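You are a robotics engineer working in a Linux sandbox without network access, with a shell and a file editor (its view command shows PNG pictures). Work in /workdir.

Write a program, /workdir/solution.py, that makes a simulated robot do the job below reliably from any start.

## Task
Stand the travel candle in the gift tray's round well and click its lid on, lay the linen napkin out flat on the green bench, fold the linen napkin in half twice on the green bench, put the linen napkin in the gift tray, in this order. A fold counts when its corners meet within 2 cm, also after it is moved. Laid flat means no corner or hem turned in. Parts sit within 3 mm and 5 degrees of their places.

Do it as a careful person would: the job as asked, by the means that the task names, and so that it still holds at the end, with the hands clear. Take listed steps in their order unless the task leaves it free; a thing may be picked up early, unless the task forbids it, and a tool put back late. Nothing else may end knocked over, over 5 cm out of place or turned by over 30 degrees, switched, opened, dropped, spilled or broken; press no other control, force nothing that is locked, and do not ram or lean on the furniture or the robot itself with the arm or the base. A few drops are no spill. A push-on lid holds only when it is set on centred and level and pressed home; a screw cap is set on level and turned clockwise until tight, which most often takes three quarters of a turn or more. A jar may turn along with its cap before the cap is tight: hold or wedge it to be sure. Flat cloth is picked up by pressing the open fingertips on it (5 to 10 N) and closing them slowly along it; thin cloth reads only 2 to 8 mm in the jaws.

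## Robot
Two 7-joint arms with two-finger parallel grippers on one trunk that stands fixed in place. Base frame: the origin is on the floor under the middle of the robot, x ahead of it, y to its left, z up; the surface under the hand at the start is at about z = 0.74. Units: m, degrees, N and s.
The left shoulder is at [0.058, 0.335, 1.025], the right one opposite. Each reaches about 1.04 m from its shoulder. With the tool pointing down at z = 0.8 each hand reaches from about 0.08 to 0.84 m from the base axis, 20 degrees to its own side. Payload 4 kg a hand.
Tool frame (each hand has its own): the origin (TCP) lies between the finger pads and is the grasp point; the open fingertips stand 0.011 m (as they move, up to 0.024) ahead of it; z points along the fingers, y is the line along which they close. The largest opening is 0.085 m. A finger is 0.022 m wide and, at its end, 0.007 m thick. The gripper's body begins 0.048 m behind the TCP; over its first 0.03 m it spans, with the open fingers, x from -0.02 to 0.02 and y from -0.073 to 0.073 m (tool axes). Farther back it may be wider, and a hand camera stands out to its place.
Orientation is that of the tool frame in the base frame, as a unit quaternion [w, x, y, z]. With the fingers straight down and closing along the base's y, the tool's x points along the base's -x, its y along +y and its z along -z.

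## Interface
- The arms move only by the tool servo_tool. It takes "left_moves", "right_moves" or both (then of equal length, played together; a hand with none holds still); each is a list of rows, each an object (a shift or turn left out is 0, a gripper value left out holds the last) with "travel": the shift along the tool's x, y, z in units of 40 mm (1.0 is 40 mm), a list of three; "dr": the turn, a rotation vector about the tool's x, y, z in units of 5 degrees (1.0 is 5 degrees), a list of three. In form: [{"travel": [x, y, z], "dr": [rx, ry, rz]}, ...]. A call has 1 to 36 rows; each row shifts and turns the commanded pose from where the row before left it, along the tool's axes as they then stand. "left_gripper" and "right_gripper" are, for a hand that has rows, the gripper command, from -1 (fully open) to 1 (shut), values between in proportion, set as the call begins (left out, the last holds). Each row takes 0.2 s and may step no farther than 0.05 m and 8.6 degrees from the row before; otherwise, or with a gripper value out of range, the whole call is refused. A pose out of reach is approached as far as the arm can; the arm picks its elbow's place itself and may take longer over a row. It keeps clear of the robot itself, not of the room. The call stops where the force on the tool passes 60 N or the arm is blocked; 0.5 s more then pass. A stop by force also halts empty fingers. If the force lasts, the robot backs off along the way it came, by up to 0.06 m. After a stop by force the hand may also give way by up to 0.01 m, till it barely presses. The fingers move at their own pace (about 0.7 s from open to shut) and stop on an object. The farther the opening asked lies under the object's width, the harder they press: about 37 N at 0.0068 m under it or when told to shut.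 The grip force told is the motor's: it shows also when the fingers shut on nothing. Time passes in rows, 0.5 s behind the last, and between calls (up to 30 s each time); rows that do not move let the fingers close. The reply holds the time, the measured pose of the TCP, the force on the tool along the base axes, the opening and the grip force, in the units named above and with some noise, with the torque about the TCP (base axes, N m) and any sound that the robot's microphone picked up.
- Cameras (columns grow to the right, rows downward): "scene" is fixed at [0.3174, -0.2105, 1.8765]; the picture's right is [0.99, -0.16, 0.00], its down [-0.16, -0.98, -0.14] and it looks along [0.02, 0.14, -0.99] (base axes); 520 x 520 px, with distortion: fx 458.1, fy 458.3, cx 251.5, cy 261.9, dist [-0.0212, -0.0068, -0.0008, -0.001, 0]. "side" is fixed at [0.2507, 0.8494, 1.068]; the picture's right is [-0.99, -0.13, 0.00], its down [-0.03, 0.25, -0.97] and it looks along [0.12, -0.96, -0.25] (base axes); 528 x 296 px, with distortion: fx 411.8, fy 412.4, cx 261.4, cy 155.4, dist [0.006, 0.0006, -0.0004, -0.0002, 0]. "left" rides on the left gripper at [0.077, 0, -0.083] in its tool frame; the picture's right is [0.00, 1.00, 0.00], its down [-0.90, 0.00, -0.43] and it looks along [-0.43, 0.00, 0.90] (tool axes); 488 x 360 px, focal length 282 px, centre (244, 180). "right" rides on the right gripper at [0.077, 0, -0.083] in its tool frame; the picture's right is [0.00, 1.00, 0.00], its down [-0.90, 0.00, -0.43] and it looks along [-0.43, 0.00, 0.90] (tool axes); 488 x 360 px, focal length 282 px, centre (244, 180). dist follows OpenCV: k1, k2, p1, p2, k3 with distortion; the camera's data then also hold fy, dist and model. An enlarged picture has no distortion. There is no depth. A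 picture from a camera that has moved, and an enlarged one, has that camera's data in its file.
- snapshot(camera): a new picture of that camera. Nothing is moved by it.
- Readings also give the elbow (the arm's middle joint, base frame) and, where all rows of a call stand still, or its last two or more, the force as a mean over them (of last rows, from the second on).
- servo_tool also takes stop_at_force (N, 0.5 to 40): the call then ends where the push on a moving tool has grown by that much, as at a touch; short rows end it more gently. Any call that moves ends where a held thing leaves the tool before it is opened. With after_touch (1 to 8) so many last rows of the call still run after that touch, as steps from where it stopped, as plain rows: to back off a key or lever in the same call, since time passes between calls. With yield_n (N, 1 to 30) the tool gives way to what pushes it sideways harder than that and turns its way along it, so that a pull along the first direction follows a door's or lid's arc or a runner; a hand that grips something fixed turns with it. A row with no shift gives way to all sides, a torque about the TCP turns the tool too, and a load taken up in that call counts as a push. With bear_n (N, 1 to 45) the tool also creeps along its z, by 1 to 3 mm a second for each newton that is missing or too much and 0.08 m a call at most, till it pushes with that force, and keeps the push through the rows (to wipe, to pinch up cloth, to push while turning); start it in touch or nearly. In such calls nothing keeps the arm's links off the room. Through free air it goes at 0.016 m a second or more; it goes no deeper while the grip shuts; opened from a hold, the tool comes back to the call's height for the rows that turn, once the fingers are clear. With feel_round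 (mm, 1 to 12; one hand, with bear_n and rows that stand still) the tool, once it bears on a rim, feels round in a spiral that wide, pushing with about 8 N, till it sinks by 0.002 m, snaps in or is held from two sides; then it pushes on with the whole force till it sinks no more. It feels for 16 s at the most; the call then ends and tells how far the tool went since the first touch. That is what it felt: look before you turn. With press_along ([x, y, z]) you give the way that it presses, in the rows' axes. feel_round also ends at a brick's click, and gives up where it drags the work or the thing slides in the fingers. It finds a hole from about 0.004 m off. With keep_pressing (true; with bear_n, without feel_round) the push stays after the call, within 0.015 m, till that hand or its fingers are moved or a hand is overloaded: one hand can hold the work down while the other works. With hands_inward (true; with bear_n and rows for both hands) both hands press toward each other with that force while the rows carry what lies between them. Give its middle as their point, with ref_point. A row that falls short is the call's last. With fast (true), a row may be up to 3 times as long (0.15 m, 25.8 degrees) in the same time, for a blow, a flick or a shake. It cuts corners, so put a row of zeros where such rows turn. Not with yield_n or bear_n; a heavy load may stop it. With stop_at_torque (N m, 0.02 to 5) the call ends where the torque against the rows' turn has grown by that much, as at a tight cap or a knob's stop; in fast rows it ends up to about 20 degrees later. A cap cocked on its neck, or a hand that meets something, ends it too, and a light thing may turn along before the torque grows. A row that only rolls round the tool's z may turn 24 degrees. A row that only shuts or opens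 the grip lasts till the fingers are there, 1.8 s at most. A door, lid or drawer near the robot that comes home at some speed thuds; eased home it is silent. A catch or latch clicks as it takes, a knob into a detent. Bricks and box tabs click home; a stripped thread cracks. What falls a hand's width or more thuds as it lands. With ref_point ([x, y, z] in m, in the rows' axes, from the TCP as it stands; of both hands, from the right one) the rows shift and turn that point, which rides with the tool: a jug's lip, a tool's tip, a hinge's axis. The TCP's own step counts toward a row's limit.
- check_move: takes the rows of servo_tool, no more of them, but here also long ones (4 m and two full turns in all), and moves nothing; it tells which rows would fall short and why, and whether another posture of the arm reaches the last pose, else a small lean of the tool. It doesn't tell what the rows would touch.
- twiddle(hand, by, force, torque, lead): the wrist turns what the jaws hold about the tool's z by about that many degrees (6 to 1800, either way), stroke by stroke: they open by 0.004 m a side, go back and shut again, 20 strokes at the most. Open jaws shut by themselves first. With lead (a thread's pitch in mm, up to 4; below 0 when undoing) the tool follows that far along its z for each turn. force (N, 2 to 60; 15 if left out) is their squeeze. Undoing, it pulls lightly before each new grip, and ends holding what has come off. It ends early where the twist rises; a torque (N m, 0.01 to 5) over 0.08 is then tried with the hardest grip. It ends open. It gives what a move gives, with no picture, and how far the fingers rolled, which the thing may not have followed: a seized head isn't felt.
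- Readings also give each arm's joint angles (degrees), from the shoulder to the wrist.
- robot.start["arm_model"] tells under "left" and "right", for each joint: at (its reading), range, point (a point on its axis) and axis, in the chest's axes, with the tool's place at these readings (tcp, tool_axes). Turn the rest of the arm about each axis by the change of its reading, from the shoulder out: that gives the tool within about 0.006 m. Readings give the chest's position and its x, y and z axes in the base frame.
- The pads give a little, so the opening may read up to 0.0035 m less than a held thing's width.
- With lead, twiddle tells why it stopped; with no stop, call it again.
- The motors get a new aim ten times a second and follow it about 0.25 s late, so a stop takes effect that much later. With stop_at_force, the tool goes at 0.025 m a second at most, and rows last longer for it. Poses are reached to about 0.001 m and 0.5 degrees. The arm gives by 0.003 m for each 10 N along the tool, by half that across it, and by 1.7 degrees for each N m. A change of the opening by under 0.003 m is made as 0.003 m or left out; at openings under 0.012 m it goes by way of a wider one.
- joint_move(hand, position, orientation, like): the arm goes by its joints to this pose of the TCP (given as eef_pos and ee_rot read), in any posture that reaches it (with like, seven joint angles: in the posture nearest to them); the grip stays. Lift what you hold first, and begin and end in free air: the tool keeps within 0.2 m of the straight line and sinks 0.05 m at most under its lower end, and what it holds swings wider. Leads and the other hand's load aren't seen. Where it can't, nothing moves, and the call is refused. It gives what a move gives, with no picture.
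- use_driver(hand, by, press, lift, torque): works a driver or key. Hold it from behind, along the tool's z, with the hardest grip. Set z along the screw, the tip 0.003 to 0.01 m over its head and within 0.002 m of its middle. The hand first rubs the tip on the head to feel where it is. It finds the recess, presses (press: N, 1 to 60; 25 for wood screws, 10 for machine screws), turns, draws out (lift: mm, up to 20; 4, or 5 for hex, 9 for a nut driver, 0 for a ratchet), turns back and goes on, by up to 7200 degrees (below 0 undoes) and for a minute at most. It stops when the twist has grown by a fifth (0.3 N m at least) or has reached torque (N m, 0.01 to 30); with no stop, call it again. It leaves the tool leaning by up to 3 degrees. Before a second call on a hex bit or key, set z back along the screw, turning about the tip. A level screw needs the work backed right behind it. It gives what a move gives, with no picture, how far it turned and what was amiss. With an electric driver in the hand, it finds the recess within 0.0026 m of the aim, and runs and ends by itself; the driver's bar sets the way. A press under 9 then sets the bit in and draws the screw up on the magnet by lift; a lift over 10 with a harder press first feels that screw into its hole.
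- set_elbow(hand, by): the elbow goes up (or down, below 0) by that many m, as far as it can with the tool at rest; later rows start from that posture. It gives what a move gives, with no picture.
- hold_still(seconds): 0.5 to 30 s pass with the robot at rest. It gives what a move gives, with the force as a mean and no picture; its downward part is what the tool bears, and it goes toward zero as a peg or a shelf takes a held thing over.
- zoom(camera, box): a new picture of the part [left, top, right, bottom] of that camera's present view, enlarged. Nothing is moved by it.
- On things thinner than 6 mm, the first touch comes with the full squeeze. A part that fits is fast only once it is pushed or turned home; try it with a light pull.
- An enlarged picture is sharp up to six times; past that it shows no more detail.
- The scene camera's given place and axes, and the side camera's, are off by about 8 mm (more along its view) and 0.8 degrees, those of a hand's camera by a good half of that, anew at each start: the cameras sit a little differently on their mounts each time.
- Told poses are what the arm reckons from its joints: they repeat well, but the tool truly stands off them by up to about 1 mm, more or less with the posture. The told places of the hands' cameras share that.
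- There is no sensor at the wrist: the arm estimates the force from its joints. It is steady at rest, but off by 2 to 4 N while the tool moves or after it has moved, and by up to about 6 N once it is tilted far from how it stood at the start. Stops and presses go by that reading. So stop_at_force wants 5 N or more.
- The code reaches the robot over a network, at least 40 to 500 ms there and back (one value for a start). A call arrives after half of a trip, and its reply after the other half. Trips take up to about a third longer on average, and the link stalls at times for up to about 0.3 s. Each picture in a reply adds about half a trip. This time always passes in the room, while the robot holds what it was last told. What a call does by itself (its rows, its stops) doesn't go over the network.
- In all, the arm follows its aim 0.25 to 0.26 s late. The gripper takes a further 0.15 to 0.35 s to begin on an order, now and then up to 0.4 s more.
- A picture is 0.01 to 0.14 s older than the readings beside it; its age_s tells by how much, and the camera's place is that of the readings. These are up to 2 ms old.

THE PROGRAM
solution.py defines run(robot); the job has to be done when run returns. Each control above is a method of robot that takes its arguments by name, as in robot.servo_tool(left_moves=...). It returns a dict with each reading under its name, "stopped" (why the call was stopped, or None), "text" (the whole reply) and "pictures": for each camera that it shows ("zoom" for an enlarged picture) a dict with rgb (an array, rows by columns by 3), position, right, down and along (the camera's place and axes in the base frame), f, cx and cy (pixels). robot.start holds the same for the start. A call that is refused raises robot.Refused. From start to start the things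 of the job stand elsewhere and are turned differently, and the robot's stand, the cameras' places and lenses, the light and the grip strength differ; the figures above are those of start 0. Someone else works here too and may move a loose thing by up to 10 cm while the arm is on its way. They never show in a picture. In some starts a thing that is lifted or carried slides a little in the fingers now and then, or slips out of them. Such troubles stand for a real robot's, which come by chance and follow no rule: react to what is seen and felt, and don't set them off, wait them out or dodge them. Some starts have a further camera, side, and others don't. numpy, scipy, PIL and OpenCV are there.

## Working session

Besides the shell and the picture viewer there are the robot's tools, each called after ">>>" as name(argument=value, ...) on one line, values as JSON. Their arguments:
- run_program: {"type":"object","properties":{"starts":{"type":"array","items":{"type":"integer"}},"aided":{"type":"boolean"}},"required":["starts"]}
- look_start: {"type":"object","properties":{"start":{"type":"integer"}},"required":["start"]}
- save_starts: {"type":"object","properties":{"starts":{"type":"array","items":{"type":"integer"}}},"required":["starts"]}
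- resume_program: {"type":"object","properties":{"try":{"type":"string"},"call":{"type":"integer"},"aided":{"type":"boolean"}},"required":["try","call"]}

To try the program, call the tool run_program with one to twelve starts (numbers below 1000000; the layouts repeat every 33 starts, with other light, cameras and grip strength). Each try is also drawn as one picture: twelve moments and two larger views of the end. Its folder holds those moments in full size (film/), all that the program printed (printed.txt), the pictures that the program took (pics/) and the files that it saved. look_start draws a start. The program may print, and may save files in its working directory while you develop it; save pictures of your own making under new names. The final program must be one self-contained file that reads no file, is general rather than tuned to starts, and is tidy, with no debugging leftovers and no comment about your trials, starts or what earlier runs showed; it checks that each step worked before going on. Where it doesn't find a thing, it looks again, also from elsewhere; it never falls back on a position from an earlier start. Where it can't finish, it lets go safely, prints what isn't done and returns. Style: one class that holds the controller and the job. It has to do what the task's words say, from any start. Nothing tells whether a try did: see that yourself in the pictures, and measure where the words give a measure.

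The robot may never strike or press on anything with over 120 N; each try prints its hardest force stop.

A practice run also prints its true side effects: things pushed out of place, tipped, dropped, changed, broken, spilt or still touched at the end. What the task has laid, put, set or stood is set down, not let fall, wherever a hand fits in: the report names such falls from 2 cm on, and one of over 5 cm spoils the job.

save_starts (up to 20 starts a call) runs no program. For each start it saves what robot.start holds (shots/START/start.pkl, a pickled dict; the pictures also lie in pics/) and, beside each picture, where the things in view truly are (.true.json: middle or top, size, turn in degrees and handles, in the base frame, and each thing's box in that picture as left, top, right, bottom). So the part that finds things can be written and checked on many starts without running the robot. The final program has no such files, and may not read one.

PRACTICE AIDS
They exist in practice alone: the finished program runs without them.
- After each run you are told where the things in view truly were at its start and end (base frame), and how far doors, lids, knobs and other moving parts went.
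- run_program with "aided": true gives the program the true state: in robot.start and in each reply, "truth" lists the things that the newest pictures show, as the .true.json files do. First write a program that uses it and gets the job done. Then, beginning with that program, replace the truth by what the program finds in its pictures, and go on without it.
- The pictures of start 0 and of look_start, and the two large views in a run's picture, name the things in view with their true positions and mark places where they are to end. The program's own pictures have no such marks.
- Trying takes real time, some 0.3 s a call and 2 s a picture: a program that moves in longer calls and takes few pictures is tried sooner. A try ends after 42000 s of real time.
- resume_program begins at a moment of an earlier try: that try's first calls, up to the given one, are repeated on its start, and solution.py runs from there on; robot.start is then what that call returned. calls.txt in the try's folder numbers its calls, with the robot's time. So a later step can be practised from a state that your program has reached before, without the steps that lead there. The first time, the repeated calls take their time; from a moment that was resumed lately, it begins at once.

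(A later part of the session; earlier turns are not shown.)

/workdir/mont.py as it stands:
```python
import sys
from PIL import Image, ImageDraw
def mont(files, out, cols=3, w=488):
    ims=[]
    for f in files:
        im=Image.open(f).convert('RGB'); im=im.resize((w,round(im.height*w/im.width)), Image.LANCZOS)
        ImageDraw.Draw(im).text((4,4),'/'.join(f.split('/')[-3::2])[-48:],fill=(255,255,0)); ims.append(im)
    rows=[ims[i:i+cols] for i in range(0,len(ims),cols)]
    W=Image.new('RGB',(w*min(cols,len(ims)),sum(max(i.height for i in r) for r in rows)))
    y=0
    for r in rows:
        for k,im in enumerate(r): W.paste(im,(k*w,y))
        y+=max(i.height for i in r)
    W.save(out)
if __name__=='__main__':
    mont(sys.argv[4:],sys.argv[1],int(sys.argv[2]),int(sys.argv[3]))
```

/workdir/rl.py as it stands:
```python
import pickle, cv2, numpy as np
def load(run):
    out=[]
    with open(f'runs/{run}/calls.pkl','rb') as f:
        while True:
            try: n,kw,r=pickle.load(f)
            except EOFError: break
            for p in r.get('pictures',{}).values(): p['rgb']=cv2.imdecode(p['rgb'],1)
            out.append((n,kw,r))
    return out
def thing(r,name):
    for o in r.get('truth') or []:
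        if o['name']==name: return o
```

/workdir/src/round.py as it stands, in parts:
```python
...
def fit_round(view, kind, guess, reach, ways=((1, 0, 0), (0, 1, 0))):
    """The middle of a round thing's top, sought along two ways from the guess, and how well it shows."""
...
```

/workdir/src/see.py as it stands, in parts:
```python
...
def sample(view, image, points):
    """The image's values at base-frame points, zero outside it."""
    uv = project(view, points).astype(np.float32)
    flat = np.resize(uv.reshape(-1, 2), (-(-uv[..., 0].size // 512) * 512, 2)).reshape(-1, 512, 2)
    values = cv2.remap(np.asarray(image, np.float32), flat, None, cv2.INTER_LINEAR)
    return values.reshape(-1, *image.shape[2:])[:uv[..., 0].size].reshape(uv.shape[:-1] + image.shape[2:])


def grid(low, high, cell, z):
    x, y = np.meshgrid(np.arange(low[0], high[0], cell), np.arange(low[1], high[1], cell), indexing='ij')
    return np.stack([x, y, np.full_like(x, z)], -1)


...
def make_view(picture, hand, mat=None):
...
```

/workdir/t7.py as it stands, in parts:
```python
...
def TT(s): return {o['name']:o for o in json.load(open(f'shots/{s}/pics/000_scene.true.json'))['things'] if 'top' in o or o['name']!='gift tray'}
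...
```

View /workdir/v/m.png

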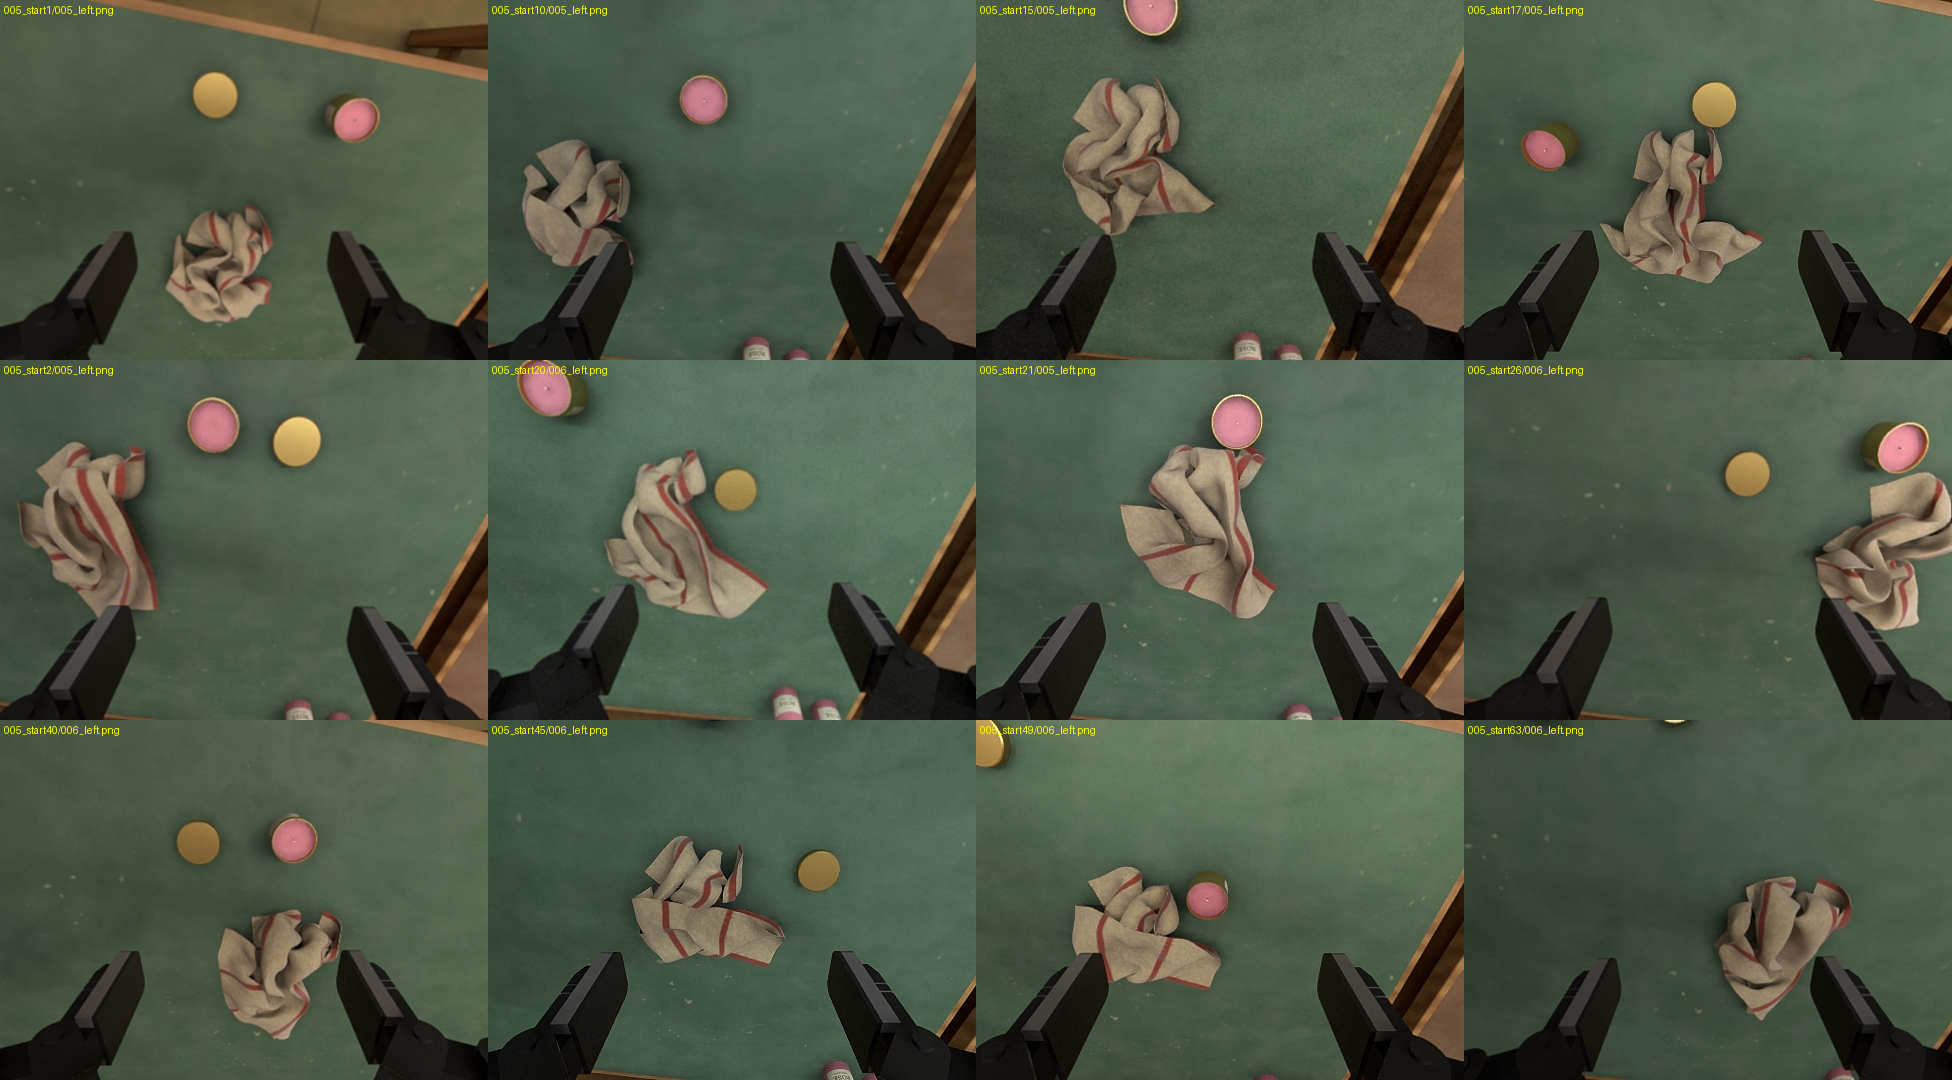

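```bash
cd /workdir; cat > t8.py <<'E'
from rl import *
import glob
for run in sorted(glob.glob('runs/005*')):
    C=load(run[5:])
    print(run[9:], 'start', C[0][2]['left_eef_pos'], C[0][2]['left_joint angles'], C[0][2]['right_eef_pos'], C[0][2]['right_joint angles'])
    print('      survey', C[1][2]['left_joint angles'], C[1][2]['right_joint angles'])
C=load('005_start2')
for n,kw,r in C[:40]:
    if n=='servo_tool': print(r['left_eef_pos'],r['left_joint angles'],r['right_eef_pos'],r['right_joint angles'])
print(C[0][2].keys()); print(C[0][2]['arm_model']['left'])
E
python t8.py; python - <<'E'
import pickle,numpy as np
P=[]
for s in range(40):
    d=pickle.load(open(f'/workdir/shots/{s}/start.pkl','rb'))
    P.append(d['left_eef_pos']+d['right_eef_pos']+d['left_ee_rot']+d['right_ee_rot'])
P=np.array(P); np.set_printoptions(precision=2,suppress=True,linewidth=200); print(P.min(0)); print(P.max(0))
E
```

```text
start1 start [0.473, 0.2675, 1.0102] [138.3, -49.1, 83.6, 94.7, 48.7, 91.8, 124.0] [0.4491, -0.0985, 1.0646] [15.1, 21.5, -23.3, 78.2, 8.4, 82.0, 141.9]
      survey [128.2, -34.9, 62.7, 100.8, 30.7, 96.0, 113.1] [0.7, -2.3, -20.0, 98.7, -0.8, 83.5, 159.4]
start10 start [0.5208, 0.1523, 1.0187] [-2.9, 32.4, -41.8, 75.7, 21.3, 79.7, 141.9] [0.456, -0.2956, 1.0561] [-44.7, 35.5, -85.5, 88.9, 35.3, 88.2, 139.1]
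      survey [-26.7, -3.0, -45.2, 98.4, -2.1, 83.4, 161.7] [-57.1, 22.1, -105.4, 98.2, 21.5, 87.9, 129.8]
start15 start [0.4464, 0.1105, 1.0886] [12.8, 20.1, -24.9, 75.9, 8.4, 85.7, 142.9] [0.4646, -0.2824, 1.0806] [-40.2, 31.2, -78.8, 83.5, 30.6, 89.8, 143.2]
      survey [-0.8, -2.3, -21.6, 98.6, -0.8, 83.6, 159.3] [-61.8, 16.7, -102.8, 97.9, 16.3, 86.0, 137.4]
start17 start [0.4693, 0.274, 1.0779] [-27.7, 20.9, -51.3, 83.1, 16.3, 83.8, 156.5] [0.516, -0.1699, 1.0341] [-7.9, 31.8, -47.2, 75.9, 23.0, 82.0, 141.9]
      survey [-36.4, -3.2, -54.0, 98.4, -2.5, 83.3, 162.6] [-33.6, -3.0, -51.8, 98.4, -2.3, 83.2, 162.1]
start2 start [0.4199, 0.1867, 1.0815] [-2.0, 12.6, -29.8, 87.5, 6.3, 81.5, 151.9] [0.5043, -0.2027, 1.0193] [-16.2, 31.4, -53.5, 82.2, 25.3, 78.9, 142.0]
      survey [-7.8, -2.6, -27.7, 98.9, -1.3, 83.3, 160.2] [-44.3, -3.9, -60.8, 98.3, -3.3, 83.4, 163.9]
start20 start [0.444, 0.1194, 1.0532] [0.2, 23.2, -42.6, 82.4, 15.6, 80.4, 136.9] [0.4747, -0.2642, 1.0588] [-36.0, 33.8, -77.4, 84.5, 32.9, 87.6, 139.6]
      survey [-21.4, -2.3, -40.6, 98.2, -1.6, 83.5, 161.0] [-60.3, 18.1, -102.9, 97.9, 17.6, 86.4, 135.7]
start21 start [0.5104, 0.1858, 1.0232] [-12.0, 31.8, -50.5, 79.4, 24.4, 80.0, 141.6] [0.4802, -0.2533, 1.0075] [-30.9, 32.4, -66.2, 90.3, 30.1, 77.2, 141.1]
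      survey [-39.1, -3.3, -56.4, 98.2, -2.7, 83.5, 163.0] [-67.5, 11.4, -101.4, 98.1, 11.3, 84.1, 144.7]
start26 start [0.4253, 0.5024, 1.0966] [5.3, 13.9, 40.6, 84.0, -9.1, 85.4, -144.8] [0.3758, 0.0291, 1.0862] [51.1, 22.9, 4.1, 70.2, -1.5, 86.9, 132.7]
      survey [92.8, 38.4, 124.3, 100.9, -31.6, 101.2, -148.6] [34.4, -3.2, 11.7, 99.6, 0.7, 83.5, 157.1]
start40 start [0.4407, 0.319, 1.0906] [59.3, 20.8, 81.7, 89.5, -20.4, 87.4, -157.3] [0.3735, -0.0434, 1.0431] [35.8, 16.9, -8.8, 87.2, 2.6, 76.1, 135.2]
      survey [101.0, 30.2, 120.2, 101.0, -25.8, 94.7, -159.4] [20.8, -2.6, -1.1, 99.2, -0.1, 83.5, 158.1]
start45 start [0.5197, 0.373, 1.0309] [27.9, 27.2, 52.7, 83.4, -21.6, 79.9, -154.4] [0.5168, -0.1679, 1.036] [-6.6, 31.4, -45.3, 75.3, 21.9, 82.1, 142.7]
      survey [106.6, 24.2, 117.7, 100.8, -21.2, 91.0, -167.0] [-30.3, -2.5, -49.1, 98.1, -1.9, 83.6, 161.6]
start49 start [0.4397, 0.1334, 1.0726] [6.0, 18.7, -30.2, 81.6, 9.4, 82.1, 143.9] [0.5015, -0.21, 1.0204] [-19.6, 32.5, -58.3, 83.0, 27.7, 79.7, 140.5]
      survey [-6.8, -2.5, -26.9, 98.7, -1.1, 83.5, 160.0] [-55.0, -5.4, -68.8, 98.2, -5.0, 83.6, 166.9]
start63 start [0.5115, 0.3624, 1.0277] [29.8, 25.9, 52.5, 85.6, -20.7, 78.7, -156.1] [0.4339, -0.1518, 1.0609] [-2.3, 18.6, -38.3, 85.7, 11.5, 79.8, 143.4]
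      survey [109.3, 22.6, 118.2, 101.0, -19.9, 89.9, -169.3] [-15.9, -2.5, -35.5, 98.5, -1.5, 83.5, 160.6]
[0.3296, 0.2205, 1.0996] [-7.8, -2.6, -27.7, 98.9, -1.3, 83.3, 160.2] [0.3292, -0.2192, 1.0995] [-44.3, -3.9, -60.8, 98.3, -3.3, 83.4, 163.9]
[0.4078, 0.2496, 0.9998] [-8.2, 11.5, -25.1, 103.8, 5.2, 66.1, 151.6] [0.4075, -0.201, 1.0006] [-19.6, 18.5, -51.7, 100.9, 15.4, 68.5, 133.5]
[0.4079, 0.2502, 0.8997] [-5.6, 19.8, -23.5, 115.0, 10.8, 47.3, 145.5] [0.4086, -0.1998, 0.8994] [-13.4, 26.7, -46.0, 111.9, 24.4, 51.4, 124.6]
[0.4083, 0.25, 0.9207] [47.9, 18.9, 45.7, 114.9, -17.5, 52.9, 87.0] [0.408, -0.2001, 0.9207] [38.0, 17.6, 22.5, 112.1, -8.4, 51.5, 69.0]
[0.4082, 0.2498, 0.9193] [67.8, 35.2, 82.0, 115.3, -38.6, 64.9, 21.2] [0.4079, -0.1997, 0.9198] [74.4, 44.2, 89.9, 112.9, -46.7, 73.9, 21.7]
[0.3397, 0.2862, 0.8604] [18.9, 14.8, 12.3, 131.8, -5.4, 33.8, 77.5] [0.2771, -0.5612, 0.8612] [-35.2, 18.3, 14.4, 126.0, -7.0, 36.5, 134.6]
[0.431, 0.3121, 0.8604] [-6.0, 24.4, -11.3, 115.8, 7.0, 40.5, 160.6] [0.3644, -0.498, 0.86] [-58.8, 27.0, -39.8, 119.7, 26.1, 41.7, 172.3]
[0.3498, 0.3502, 0.9495] [-16.3, 5.4, -12.9, 120.8, 1.4, 53.9, 172.6] [0.3643, -0.4978, 0.86] [-58.7, 26.9, -39.7, 119.7, 25.9, 41.7, 172.4]
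[0.3498, 0.3502, 0.9495] [-16.3, 5.5, -12.9, 120.7, 1.4, 54.0, 172.6] [0.4272, 0.1946, 0.9015] [43.0, 56.3, -33.5, 49.6, 27.5, 80.1, 101.8]
[0.3498, 0.3503, 0.9496] [-16.3, 5.5, -12.9, 120.7, 1.4, 54.0, 172.6] [0.4282, 0.1969, 0.8596] [43.2, 58.7, -32.5, 52.4, 28.6, 75.2, 100.6]
[0.3499, 0.3502, 0.9495] [-16.3, 5.5, -12.9, 120.7, 1.4, 54.1, 172.7] [0.3534, 0.2099, 0.8301] [47.7, 56.7, -31.9, 63.4, 28.9, 67.2, 91.3]
[0.3498, 0.3502, 0.9496] [-16.3, 5.5, -12.9, 120.7, 1.4, 54.0, 172.6] [0.3524, 0.2102, 0.7829] [47.5, 60.2, -31.0, 65.4, 29.9, 61.9, 90.7]
[0.3498, 0.3502, 0.9496] [-16.3, 5.5, -12.9, 120.7, 1.4, 54.0, 172.6] [0.3522, 0.21, 0.7829] [47.5, 60.1, -31.0, 65.6, 30.0, 61.8, 90.6]
[0.3498, 0.3503, 0.9496] [-16.3, 5.5, -12.9, 120.7, 1.4, 54.0, 172.6] [0.3534, 0.2106, 0.88] [47.6, 53.9, -33.1, 59.4, 27.2, 73.8, 93.1]
[0.3498, 0.3503, 0.9496] [-16.3, 5.5, -12.9, 120.7, 1.4, 54.0, 172.6] [0.3646, -0.4976, 0.8803] [-67.5, 28.6, -52.5, 117.6, 30.7, 48.3, 167.1]
[0.3498, 0.3503, 0.9496] [-16.3, 5.5, -12.9, 120.7, 1.4, 54.0, 172.6] [0.288, -0.4855, 0.8348] [-76.3, 29.7, -55.5, 133.2, 42.7, 37.0, 158.2]
[0.3497, 0.3504, 0.9496] [-16.3, 5.5, -12.9, 120.7, 1.4, 54.0, 172.6] [0.2873, -0.4855, 0.8129] [-71.6, 31.8, -49.6, 135.2, 49.0, 32.2, 152.6]
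dict_keys(['stopped', 'text', 'time_s', 'left_eef_pos', 'left_ee_rot', 'left_wrist_force', 'left_moment', 'left_width', 'left_grasp_force', 'left_joint angles', 'left_elbow', 'right_eef_pos', 'right_ee_rot', 'right_wrist_force', 'right_moment', 'right_width', 'right_grasp_force', 'right_joint angles', 'right_elbow', 'chest position', 'chest axes', 'truth', 'pictures', 'arm_model'])
{'at': [-1.99, 12.62, -29.76, 87.46, 6.28, 81.54, 151.94], 'range': [[-175.0, 175.0], [-126.0, 126.0], [-175.0, 175.0], [2.0, 145.0], [-175.0, 175.0], [-117.0, 117.0], [-175.0, 175.0]], 'point': [[0.06, 0.33, -0.1284], [0.0598, 0.3354, 0.0], [0.1055, 0.3433, 0.2053], [0.1485, 0.3393, 0.4113], [0.3276, 0.2366, 0.3815], [0.4199, 0.1871, 0.366], [0.42, 0.1868, 0.1986]], 'axis': [[0.0, 0.0, -1.0], [-0.0348, 0.9994, 0.0], [0.2183, 0.0076, 0.9759], [0.4539, 0.8844, -0.1084], [0.8727, -0.4658, -0.1461], [0.4708, 0.8822, -0.0003], [0.0007, -0.0007, -1.0]], 'slides': [False, False, False, False, False, False, False], 'tcp': [0.4201, 0.1867, 0.0565], 'tool_axes': [[-1.0, 0.0005, -0.0007], [0.0005, 1.0, -0.0007], [0.0007, -0.0007, -1.0]]}
[ 0.41  0.11  0.99  0.37 -0.3   0.99 -0.   -0.    1.   -0.   -0.   -0.    1.   -0.  ]
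[0.55 0.5  1.1  0.54 0.03 1.1  0.   0.   1.   0.   0.   0.   1.   0.  ]
```

```bash
cd /workdir; python mont.py v/m.png 4 488 $(for s in 1 10 15 17 2 20 21 26 40 45 49 63; do ls runs/005_start$s/pics/*right*.png | sed -n 2p; done)
```

```text
(no output)
```

View /workdir/v/m.png

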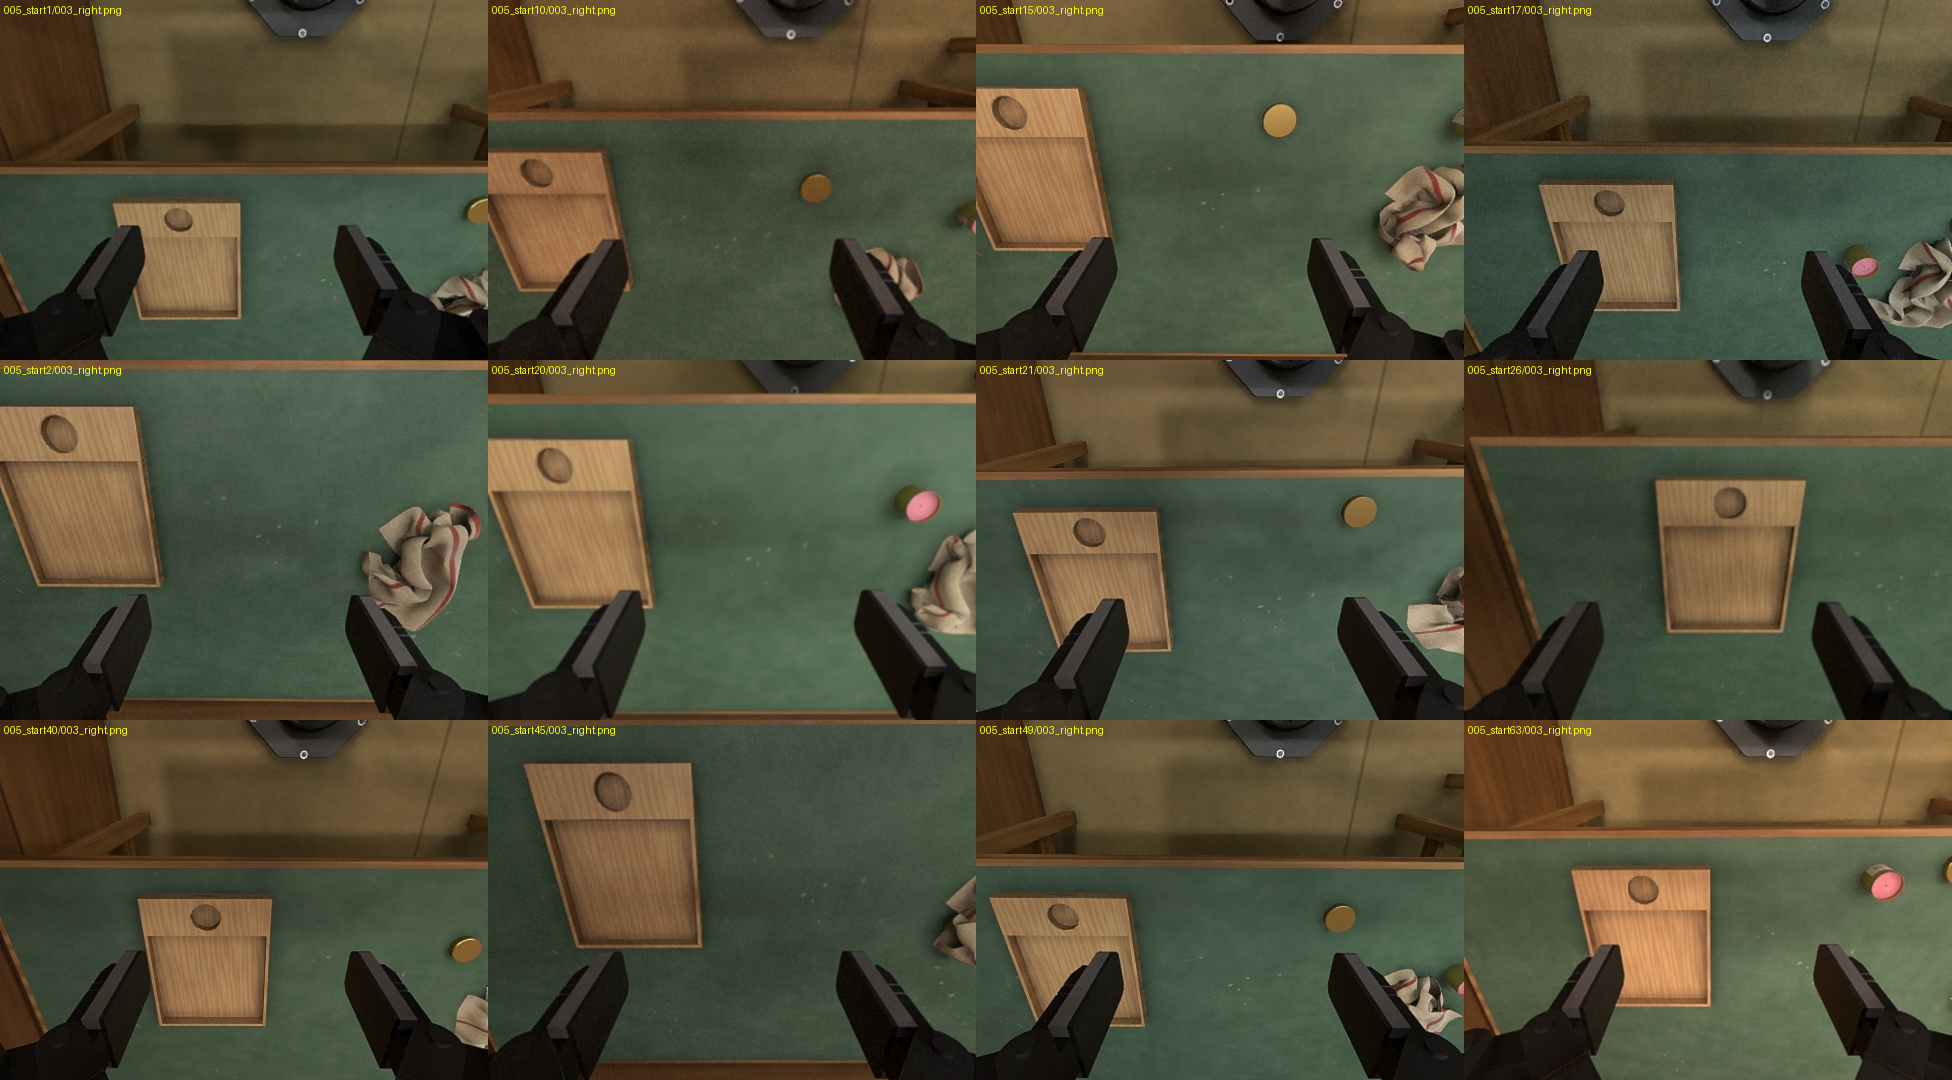

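```bash
cd /workdir; cat > t9.py <<'E'
exec(open('t7.py').read().split('for run in')[0])
np.set_printoptions(precision=2)
for run in pickle.load(open('cal005.pkl','rb')):
    C=load(run); T=TT(int(run[9:])%33)
    v=make_view(C[2][2]['pictures']['left'],'left')
    c=np.array(T['travel candle']['centre'])+[0,0,.02]
    top,score=fit_round(v,'candle',c,0.012)
    patch = grid((-0.03, -0.03), (0.0301, 0.0301), 0.001, 0)
    radius = np.linalg.norm(patch, axis=-1)
    warm, blue, light = np.moveaxis(sample(v, np.dstack([v['warm'], v['blue'], v['log'][..., 0]]), top + patch), -1, 0)
    pink = (warm > 0.35) & (blue > 0.5 * (0.5 - warm) + 0.08)
    ins=radius<.018
    l=np.array(T['travel candle lid']['centre'])+[0,0,.006]; n=np.array(T['linen napkin']['centre'])
    f=lambda p: np.median(sample(v, np.dstack([v['warm'], v['blue'], v['log'][..., 1]]), p + patch)[ins],0)
    print(run, round(score,2), pink[ins].mean().round(2), pink[radius>.027].mean().round(2), 'candle',f(top),'lid',f(l),'nap',f(n), np.exp(v['mat']).round())
E
python t9.py
```

```text
005_start1 0.43 1.0 0.0 candle [0.7  0.31 0.28] lid [ 0.5  -0.4   0.04] nap [ 0.35  0.03 -0.08] [82. 97. 75.]
005_start10 0.44 1.0 0.0 candle [0.72 0.31 0.23] lid [ 0.5  -0.43 -0.28] nap [0.33 0.02 0.21] [77. 98. 79.]
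005_start15 0.47 1.0 0.0 candle [0.68 0.3  0.26] lid [ 0.46 -0.39 -0.15] nap [0.33 0.02 0.09] [ 90. 110.  87.]
005_start17 0.52 1.0 0.0 candle [0.72 0.31 0.22] lid [ 0.5  -0.42  0.06] nap [0.36 0.05 0.14] [79. 99. 77.]
005_start2 0.41 1.0 0.0 candle [0.68 0.3  0.27] lid [ 0.4  -0.35  0.33] nap [ 0.42  0.02 -0.09] [82. 99. 79.]
005_start20 0.49 1.0 0.0 candle [0.7  0.3  0.17] lid [ 0.51 -0.42 -0.01] nap [0.36 0.01 0.15] [ 86. 111.  90.]
005_start21 0.45 1.0 0.04 candle [0.71 0.31 0.23] lid [ 0.45 -0.36 -0.07] nap [0.33 0.04 0.06] [ 81. 101.  82.]
005_start26 0.45 1.0 0.0 candle [0.71 0.31 0.32] lid [ 0.51 -0.43  0.04] nap [0.33 0.01 0.05] [67. 82. 65.]
005_start40 0.46 1.0 0.0 candle [0.71 0.31 0.26] lid [ 0.5  -0.42  0.02] nap [0.33 0.03 0.44] [78. 95. 73.]
005_start45 0.51 1.0 0.0 candle [0.64 0.29 0.32] lid [ 0.48 -0.4   0.11] nap [0.34 0.01 0.29] [75. 97. 78.]
005_start49 0.45 1.0 0.0 candle [0.71 0.31 0.21] lid [ 0.5  -0.41 -0.14] nap [0.33 0.03 0.39] [ 83. 102.  79.]
005_start63 0.5 1.0 0.0 candle [0.73 0.3  0.09] lid [ 0.44 -0.36  0.06] nap [0.33 0.02 0.48] [77. 95. 75.]
```

```bash
cd /workdir; for s in 2 10 15 17 20; do echo $s; tail -32 runs/005_start$s/log.txt | sed 's/ nap .*top [0-9.]*//' | cut -c1-230 | grep -v "snapshot.*real [0-9]*$" | tail -13 | head -11; done; python - <<'E'
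import json,numpy as np
for s in range(33):
    T={o['name']:o for o in json.load(open(f'/workdir/shots/{s}/pics/000_scene.true.json'))['things']}
    d=lambda n,sg: np.linalg.norm(np.array(T[n]['centre'][:2])-[.058,sg*.335]) if n in T else 0
    print(s, T['green bench']['top'][:2], '%.2f %.2f | %.2f %.2f | nap %.2f %.2f'%(d('travel candle',1),d('travel candle',-1),d('travel candle lid',1),d('travel candle lid',-1),d('linen napkin',1),d('linen napkin',-1)), end=' ;; ' if s%2==0 else '\n')
E
```

```text
2
#83 snapshot {'camera': 'right'} real 2 dle [0.288, -0.486, 0.768] tilt 0 lid [0.288, -0.486, 0.797] tilt 0
#84 servo_tool {'right_moves': 14, 'stop_at_force': 8} real 7 t=93.0 | r [0.2879, -0.4858, 0.8002] F[-0.3, -0.5, 1.9] w0.054 g23.4 || stopped in row 9 (right hand): the force on the tool changed by as much as was asked; the comman
#85 snapshot {'camera': 'right'} real 2 dle [0.288, -0.486, 0.768] tilt 0 lid [0.288, -0.486, 0.785] tilt 0
#86 servo_tool {'right_moves': 8, 'bear_n': 30} real 11 t=96.1 | r [0.2893, -0.4859, 0.7843] F[-2.2, -2.8, 27.8] w0.0527 g17.8
#87 snapshot {'camera': 'right'} real 2 dle [0.288, -0.486, 0.768] tilt 0 lid [0.288, -0.486, 0.785] tilt 0
#88 servo_tool {'right_moves': 3, 'right_gripper': -0.765} real 7 t=99.0 | r [0.2893, -0.4858, 0.7846] F[-1.4, -1.6, 1.4] w0.0752 g0.0
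#89 servo_tool {'right_moves': 4} real 4 t=101.2 | r [0.3614, -0.5003, 0.852] F[-0.4, -0.4, 0.6] w0.0752 g0.1
#90 snapshot {'camera': 'right'} real 1 dle [0.288, -0.485, 0.768] tilt 0 lid [0.288, -0.485, 0.785] tilt 0
#91 servo_tool {'right_moves': 2, 'right_gripper': 1.0} real 3 t=103.2 | r [0.2884, -0.4855, 0.8247] F[-2.2, -1.4, -0.7] w0.0 g24.1
#92 servo_tool {'right_moves': 18, 'stop_at_force': 8} real 5 t=105.3 | r [0.2888, -0.4858, 0.8156] F[-1.1, -0.4, 2.9] w0.0 g19.8 || stopped in row 7 (right hand): the force on the tool changed by as much as was asked; the command
#93 servo_tool {'right_moves': 10, 'bear_n': 45} real 8 t=108.0 | r [0.2894, -0.4856, 0.8136] F[-3.3, 1.1, 45.9] w0.0 g19.6 || heard: snap
10
#83 snapshot {'camera': 'right'} real 2 dle [0.438, -0.535, 0.768] tilt 0 lid [0.437, -0.536, 0.797] tilt 0
#84 servo_tool {'right_moves': 14, 'stop_at_force': 8} real 9 t=117.9 | r [0.438, -0.5352, 0.8008] F[0.4, 0.4, 1.2] w0.0532 g23.0 || stopped in row 9 (right hand): the force on the tool changed by as much as was asked; the command
#85 snapshot {'camera': 'right'} real 2 dle [0.438, -0.536, 0.768] tilt 0 lid [0.438, -0.536, 0.786] tilt 1
#86 servo_tool {'right_moves': 8, 'bear_n': 30} real 8 t=120.9 | r [0.4397, -0.5358, 0.7843] F[-3.0, 1.7, 27.9] w0.0532 g21.6 || heard: snap
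#87 snapshot {'camera': 'right'} real 2 dle [0.438, -0.536, 0.768] tilt 0 lid [0.438, -0.536, 0.784] tilt 0
#88 servo_tool {'right_moves': 3, 'right_gripper': -0.765} real 9 t=124.3 | r [0.4398, -0.5358, 0.7844] F[0.2, 0.4, 0.6] w0.0752 g0.1
#89 servo_tool {'right_moves': 4} real 4 t=126.7 | r [0.512, -0.5476, 0.8467] F[0.0, 1.0, 0.2] w0.0752 g0.0
#90 snapshot {'camera': 'right'} real 1 dle [0.438, -0.536, 0.768] tilt 0 lid [0.438, -0.536, 0.784] tilt 0
#91 servo_tool {'right_moves': 2, 'right_gripper': 1.0} real 5 t=129.8 | r [0.4379, -0.5345, 0.8242] F[0.4, 0.4, -0.7] w0.0 g19.0
#92 servo_tool {'right_moves': 18, 'stop_at_force': 8} real 6 t=132.3 | r [0.4378, -0.5343, 0.8145] F[0.2, 0.5, 1.1] w0.0 g14.3 || stopped in row 8 (right hand): the force on the tool changed by as much as was asked; the commanded
#93 servo_tool {'right_moves': 10, 'bear_n': 45} real 8 t=135.1 | r [0.4388, -0.5343, 0.8137] F[-9.5, 3.8, 44.9] w0.0 g14.2
15
#64 snapshot {'camera': 'right'} real 1 dle [0.338, -0.535, 0.768] tilt 0 lid [0.338, -0.535, 0.797] tilt 0
#65 servo_tool {'right_moves': 14, 'stop_at_force': 8} real 11 t=64.9 | r [0.338, -0.535, 0.8] F[1.1, 0.5, 2.3] w0.0545 g20.7 || stopped in row 9 (right hand): the force on the tool changed by as much as was asked; the commanded p
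#66 snapshot {'camera': 'right'} real 2 dle [0.338, -0.535, 0.768] tilt 0 lid [0.338, -0.535, 0.785] tilt 0
#67 servo_tool {'right_moves': 8, 'bear_n': 30} real 13 t=67.1 | r [0.3392, -0.5352, 0.784] F[-3.7, 1.6, 30.3] w0.054 g19.2
#68 snapshot {'camera': 'right'} real 1 dle [0.338, -0.535, 0.768] tilt 0 lid [0.338, -0.535, 0.785] tilt 0
#69 servo_tool {'right_moves': 3, 'right_gripper': -0.765} real 8 t=69.5 | r [0.3394, -0.5352, 0.7834] F[1.2, 1.0, 0.7] w0.0749 g0.0
#70 servo_tool {'right_moves': 4} real 5 t=71.7 | r [0.4114, -0.5483, 0.8484] F[0.0, -0.2, -2.5] w0.0749 g0.1
#71 snapshot {'camera': 'right'} real 1 dle [0.338, -0.535, 0.768] tilt 0 lid [0.339, -0.535, 0.785] tilt 0
#72 servo_tool {'right_moves': 2, 'right_gripper': 1.0} real 6 t=74.0 | r [0.3389, -0.5344, 0.8249] F[0.8, 0.8, -0.6] w0.0 g15.8
#73 servo_tool {'right_moves': 18, 'stop_at_force': 8} real 7 t=76.2 | r [0.3392, -0.5343, 0.8152] F[0.8, 1.0, 1.5] w0.0 g10.9 || stopped in row 8 (right hand): the force on the tool changed by as much as was asked; the commanded 
#74 servo_tool {'right_moves': 10, 'bear_n': 45} real 10 t=78.8 | r [0.3391, -0.5342, 0.8135] F[-7.1, 3.4, 44.9] w0.0 g11.0 || heard: snap
17
#102 snapshot {'camera': 'right'} real 1 dle [0.488, -0.386, 0.768] tilt 0 lid [0.488, -0.386, 0.797] tilt 0
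#103 servo_tool {'right_moves': 14, 'stop_at_force': 8} real 7 t=118.4 | r [0.4883, -0.386, 0.795] F[-1.0, 0.5, 2.4] w0.0531 g22.1 || stopped in row 10 (right hand): the force on the tool changed by as much as was asked; the comma
#104 snapshot {'camera': 'right'} real 2 dle [0.488, -0.386, 0.768] tilt 0 lid [0.488, -0.386, 0.786] tilt 0
#105 servo_tool {'right_moves': 8, 'bear_n': 30} real 9 t=121.1 | r [0.4903, -0.3861, 0.7845] F[-4.2, 0.9, 30.2] w0.0531 g21.5
#106 snapshot {'camera': 'right'} real 2 dle [0.489, -0.386, 0.768] tilt 0 lid [0.489, -0.386, 0.786] tilt 2
#107 servo_tool {'right_moves': 3, 'right_gripper': -0.765} real 7 t=123.7 | r [0.4908, -0.386, 0.7842] F[-0.7, 1.0, 2.3] w0.0753 g0.1
#108 servo_tool {'right_moves': 4} real 3 t=125.2 | r [0.5615, -0.3996, 0.8456] F[0.4, 0.0, 1.3] w0.0753 g0.0
#109 snapshot {'camera': 'right'} real 1 dle [0.489, -0.386, 0.768] tilt 0 lid [0.489, -0.386, 0.785] tilt 0
#110 servo_tool {'right_moves': 2, 'right_gripper': 1.0} real 3 t=127.2 | r [0.4878, -0.3854, 0.8249] F[0.7, -0.7, 0.3] w0.0 g31.2
#111 servo_tool {'right_moves': 18, 'stop_at_force': 8} real 6 t=129.6 | r [0.4887, -0.3853, 0.8158] F[-0.2, 0.0, 1.4] w0.0 g29.1 || stopped in row 8 (right hand): the force on the tool changed by as much as was asked; the command
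#112 servo_tool {'right_moves': 10, 'bear_n': 45} real 10 t=132.3 | r [0.4888, -0.3849, 0.8137] F[-10.4, 0.2, 45.4] w0.0 g28.3 || heard: snap
20
#83 snapshot {'camera': 'right'} real 2 dle [0.339, -0.485, 0.768] tilt 0 lid [0.339, -0.485, 0.797] tilt 0
#84 servo_tool {'right_moves': 14, 'stop_at_force': 8} real 12 t=118.5 | r [0.3392, -0.4859, 0.8003] F[-0.4, 0.0, 2.1] w0.0536 g22.2 || stopped in row 8 (right hand): the force on the tool changed by as much as was asked; the comm
#85 snapshot {'camera': 'right'} real 2 dle [0.339, -0.486, 0.768] tilt 0 lid [0.339, -0.486, 0.785] tilt 0
#86 servo_tool {'right_moves': 8, 'bear_n': 30} real 10 t=121.8 | r [0.3404, -0.4858, 0.7842] F[-0.9, 0.1, 26.5] w0.0533 g21.4 || heard: snap
#87 snapshot {'camera': 'right'} real 4 dle [0.339, -0.486, 0.768] tilt 0 lid [0.339, -0.486, 0.784] tilt 0
#88 servo_tool {'right_moves': 3, 'right_gripper': -0.765} real 9 t=125.0 | r [0.3405, -0.4857, 0.7843] F[-0.1, -0.1, 0.9] w0.0751 g0.0
#89 servo_tool {'right_moves': 4} real 5 t=127.4 | r [0.4129, -0.4978, 0.851] F[-0.5, 0.9, 0.6] w0.0751 g0.1
#90 snapshot {'camera': 'right'} real 1 dle [0.339, -0.486, 0.768] tilt 0 lid [0.339, -0.486, 0.784] tilt 0
#91 servo_tool {'right_moves': 2, 'right_gripper': 1.0} real 4 t=130.1 | r [0.338, -0.485, 0.8249] F[0.5, 0.6, 1.1] w0.0 g16.9
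#92 servo_tool {'right_moves': 18, 'stop_at_force': 8} real 6 t=132.8 | r [0.3384, -0.4852, 0.8141] F[0.3, -0.1, 1.9] w0.0 g13.5 || stopped in row 9 (right hand): the force on the tool changed by as much as was asked; the commande
#93 servo_tool {'right_moves': 10, 'bear_n': 45} real 7 t=135.7 | r [0.3387, -0.4852, 0.8133] F[-7.5, 0.9, 47.5] w0.0 g13.0
0 [0.594, -0.1] 0.31 0.73 | 0.35 0.58 | nap 0.55 0.71 ;; 1 [0.794, 0.0] 0.47 0.85 | 0.48 0.73 | nap 0.72 0.94
2 [0.544, -0.15] 0.32 0.62 | 0.30 0.70 | nap 0.51 0.61 ;; 3 [0.644, -0.05] 0.48 0.63 | 0.36 0.62 | nap 0.60 0.82
4 [0.544, -0.1] 0.39 0.74 | 0.29 0.52 | nap 0.48 0.69 ;; 5 [0.694, 0.0] 0.56 0.68 | 0.39 0.65 | nap 0.64 0.90
6 [0.644, -0.05] 0.36 0.55 | 0.41 0.85 | nap 0.55 0.75 ;; 7 [0.744, 0.05] 0.48 0.80 | 0.52 0.73 | nap 0.67 0.94
8 [0.594, 0.0] 0.34 0.74 | 0.32 0.54 | nap 0.52 0.83 ;; 9 [0.644, -0.05] 0.37 0.72 | 0.40 0.62 | nap 0.60 0.79
10 [0.694, -0.2] 0.48 0.72 | 0.58 0.49 | nap 0.69 0.77 ;; 11 [0.644, -0.1] 0.38 0.62 | 0.42 0.50 | nap 0.58 0.73
12 [0.544, -0.05] 0.24 0.58 | 0.37 0.79 | nap 0.46 0.71 ;; 13 [0.594, -0.1] 0.44 0.42 | 0.35 0.65 | nap 0.52 0.71
14 [0.744, -0.05] 0.53 0.86 | 0.49 0.63 | nap 0.66 0.89 ;; 15 [0.594, -0.2] 0.34 0.59 | 0.55 0.36 | nap 0.50 0.67
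16 [0.744, -0.15] 0.57 0.81 | 0.56 0.54 | nap 0.67 0.81 ;; 17 [0.744, -0.05] 0.61 0.69 | 0.48 0.76 | nap 0.63 0.84
18 [0.744, -0.05] 0.50 0.66 | 0.46 0.72 | nap 0.67 0.87 ;; 19 [0.694, -0.1] 0.56 0.53 | 0.39 0.66 | nap 0.62 0.78
20 [0.594, -0.15] 0.44 0.52 | 0.42 0.72 | nap 0.52 0.72 ;; 21 [0.694, -0.1] 0.43 0.73 | 0.49 0.49 | nap 0.55 0.79
22 [0.694, 0.0] 0.41 0.72 | 0.42 0.65 | nap 0.56 0.88 ;; 23 [0.644, 0.0] 0.39 0.63 | 0.37 0.80 | nap 0.59 0.88
24 [0.694, 0.0] 0.38 0.70 | 0.56 0.60 | nap 0.59 0.83 ;; 25 [0.594, -0.1] 0.27 0.74 | 0.29 0.61 | nap 0.54 0.73
26 [0.644, 0.15] 0.39 0.86 | 0.44 0.76 | nap 0.53 0.97 ;; 27 [0.644, -0.05] 0.32 0.75 | 0.44 0.50 | nap 0.54 0.82
28 [0.794, 0.0] 0.61 0.79 | 0.48 0.80 | nap 0.74 0.98 ;; 29 [0.644, -0.15] 0.44 0.59 | 0.40 0.70 | nap 0.59 0.71
30 [0.694, 0.0] 0.46 0.54 | 0.38 0.63 | nap 0.61 0.92 ;; 31 [0.544, -0.05] 0.30 0.60 | 0.43 0.46 | nap 0.45 0.75
32 [0.594, -0.1] 0.36 0.81 | 0.33 0.62 | nap 0.52 0.70 ;; 
```

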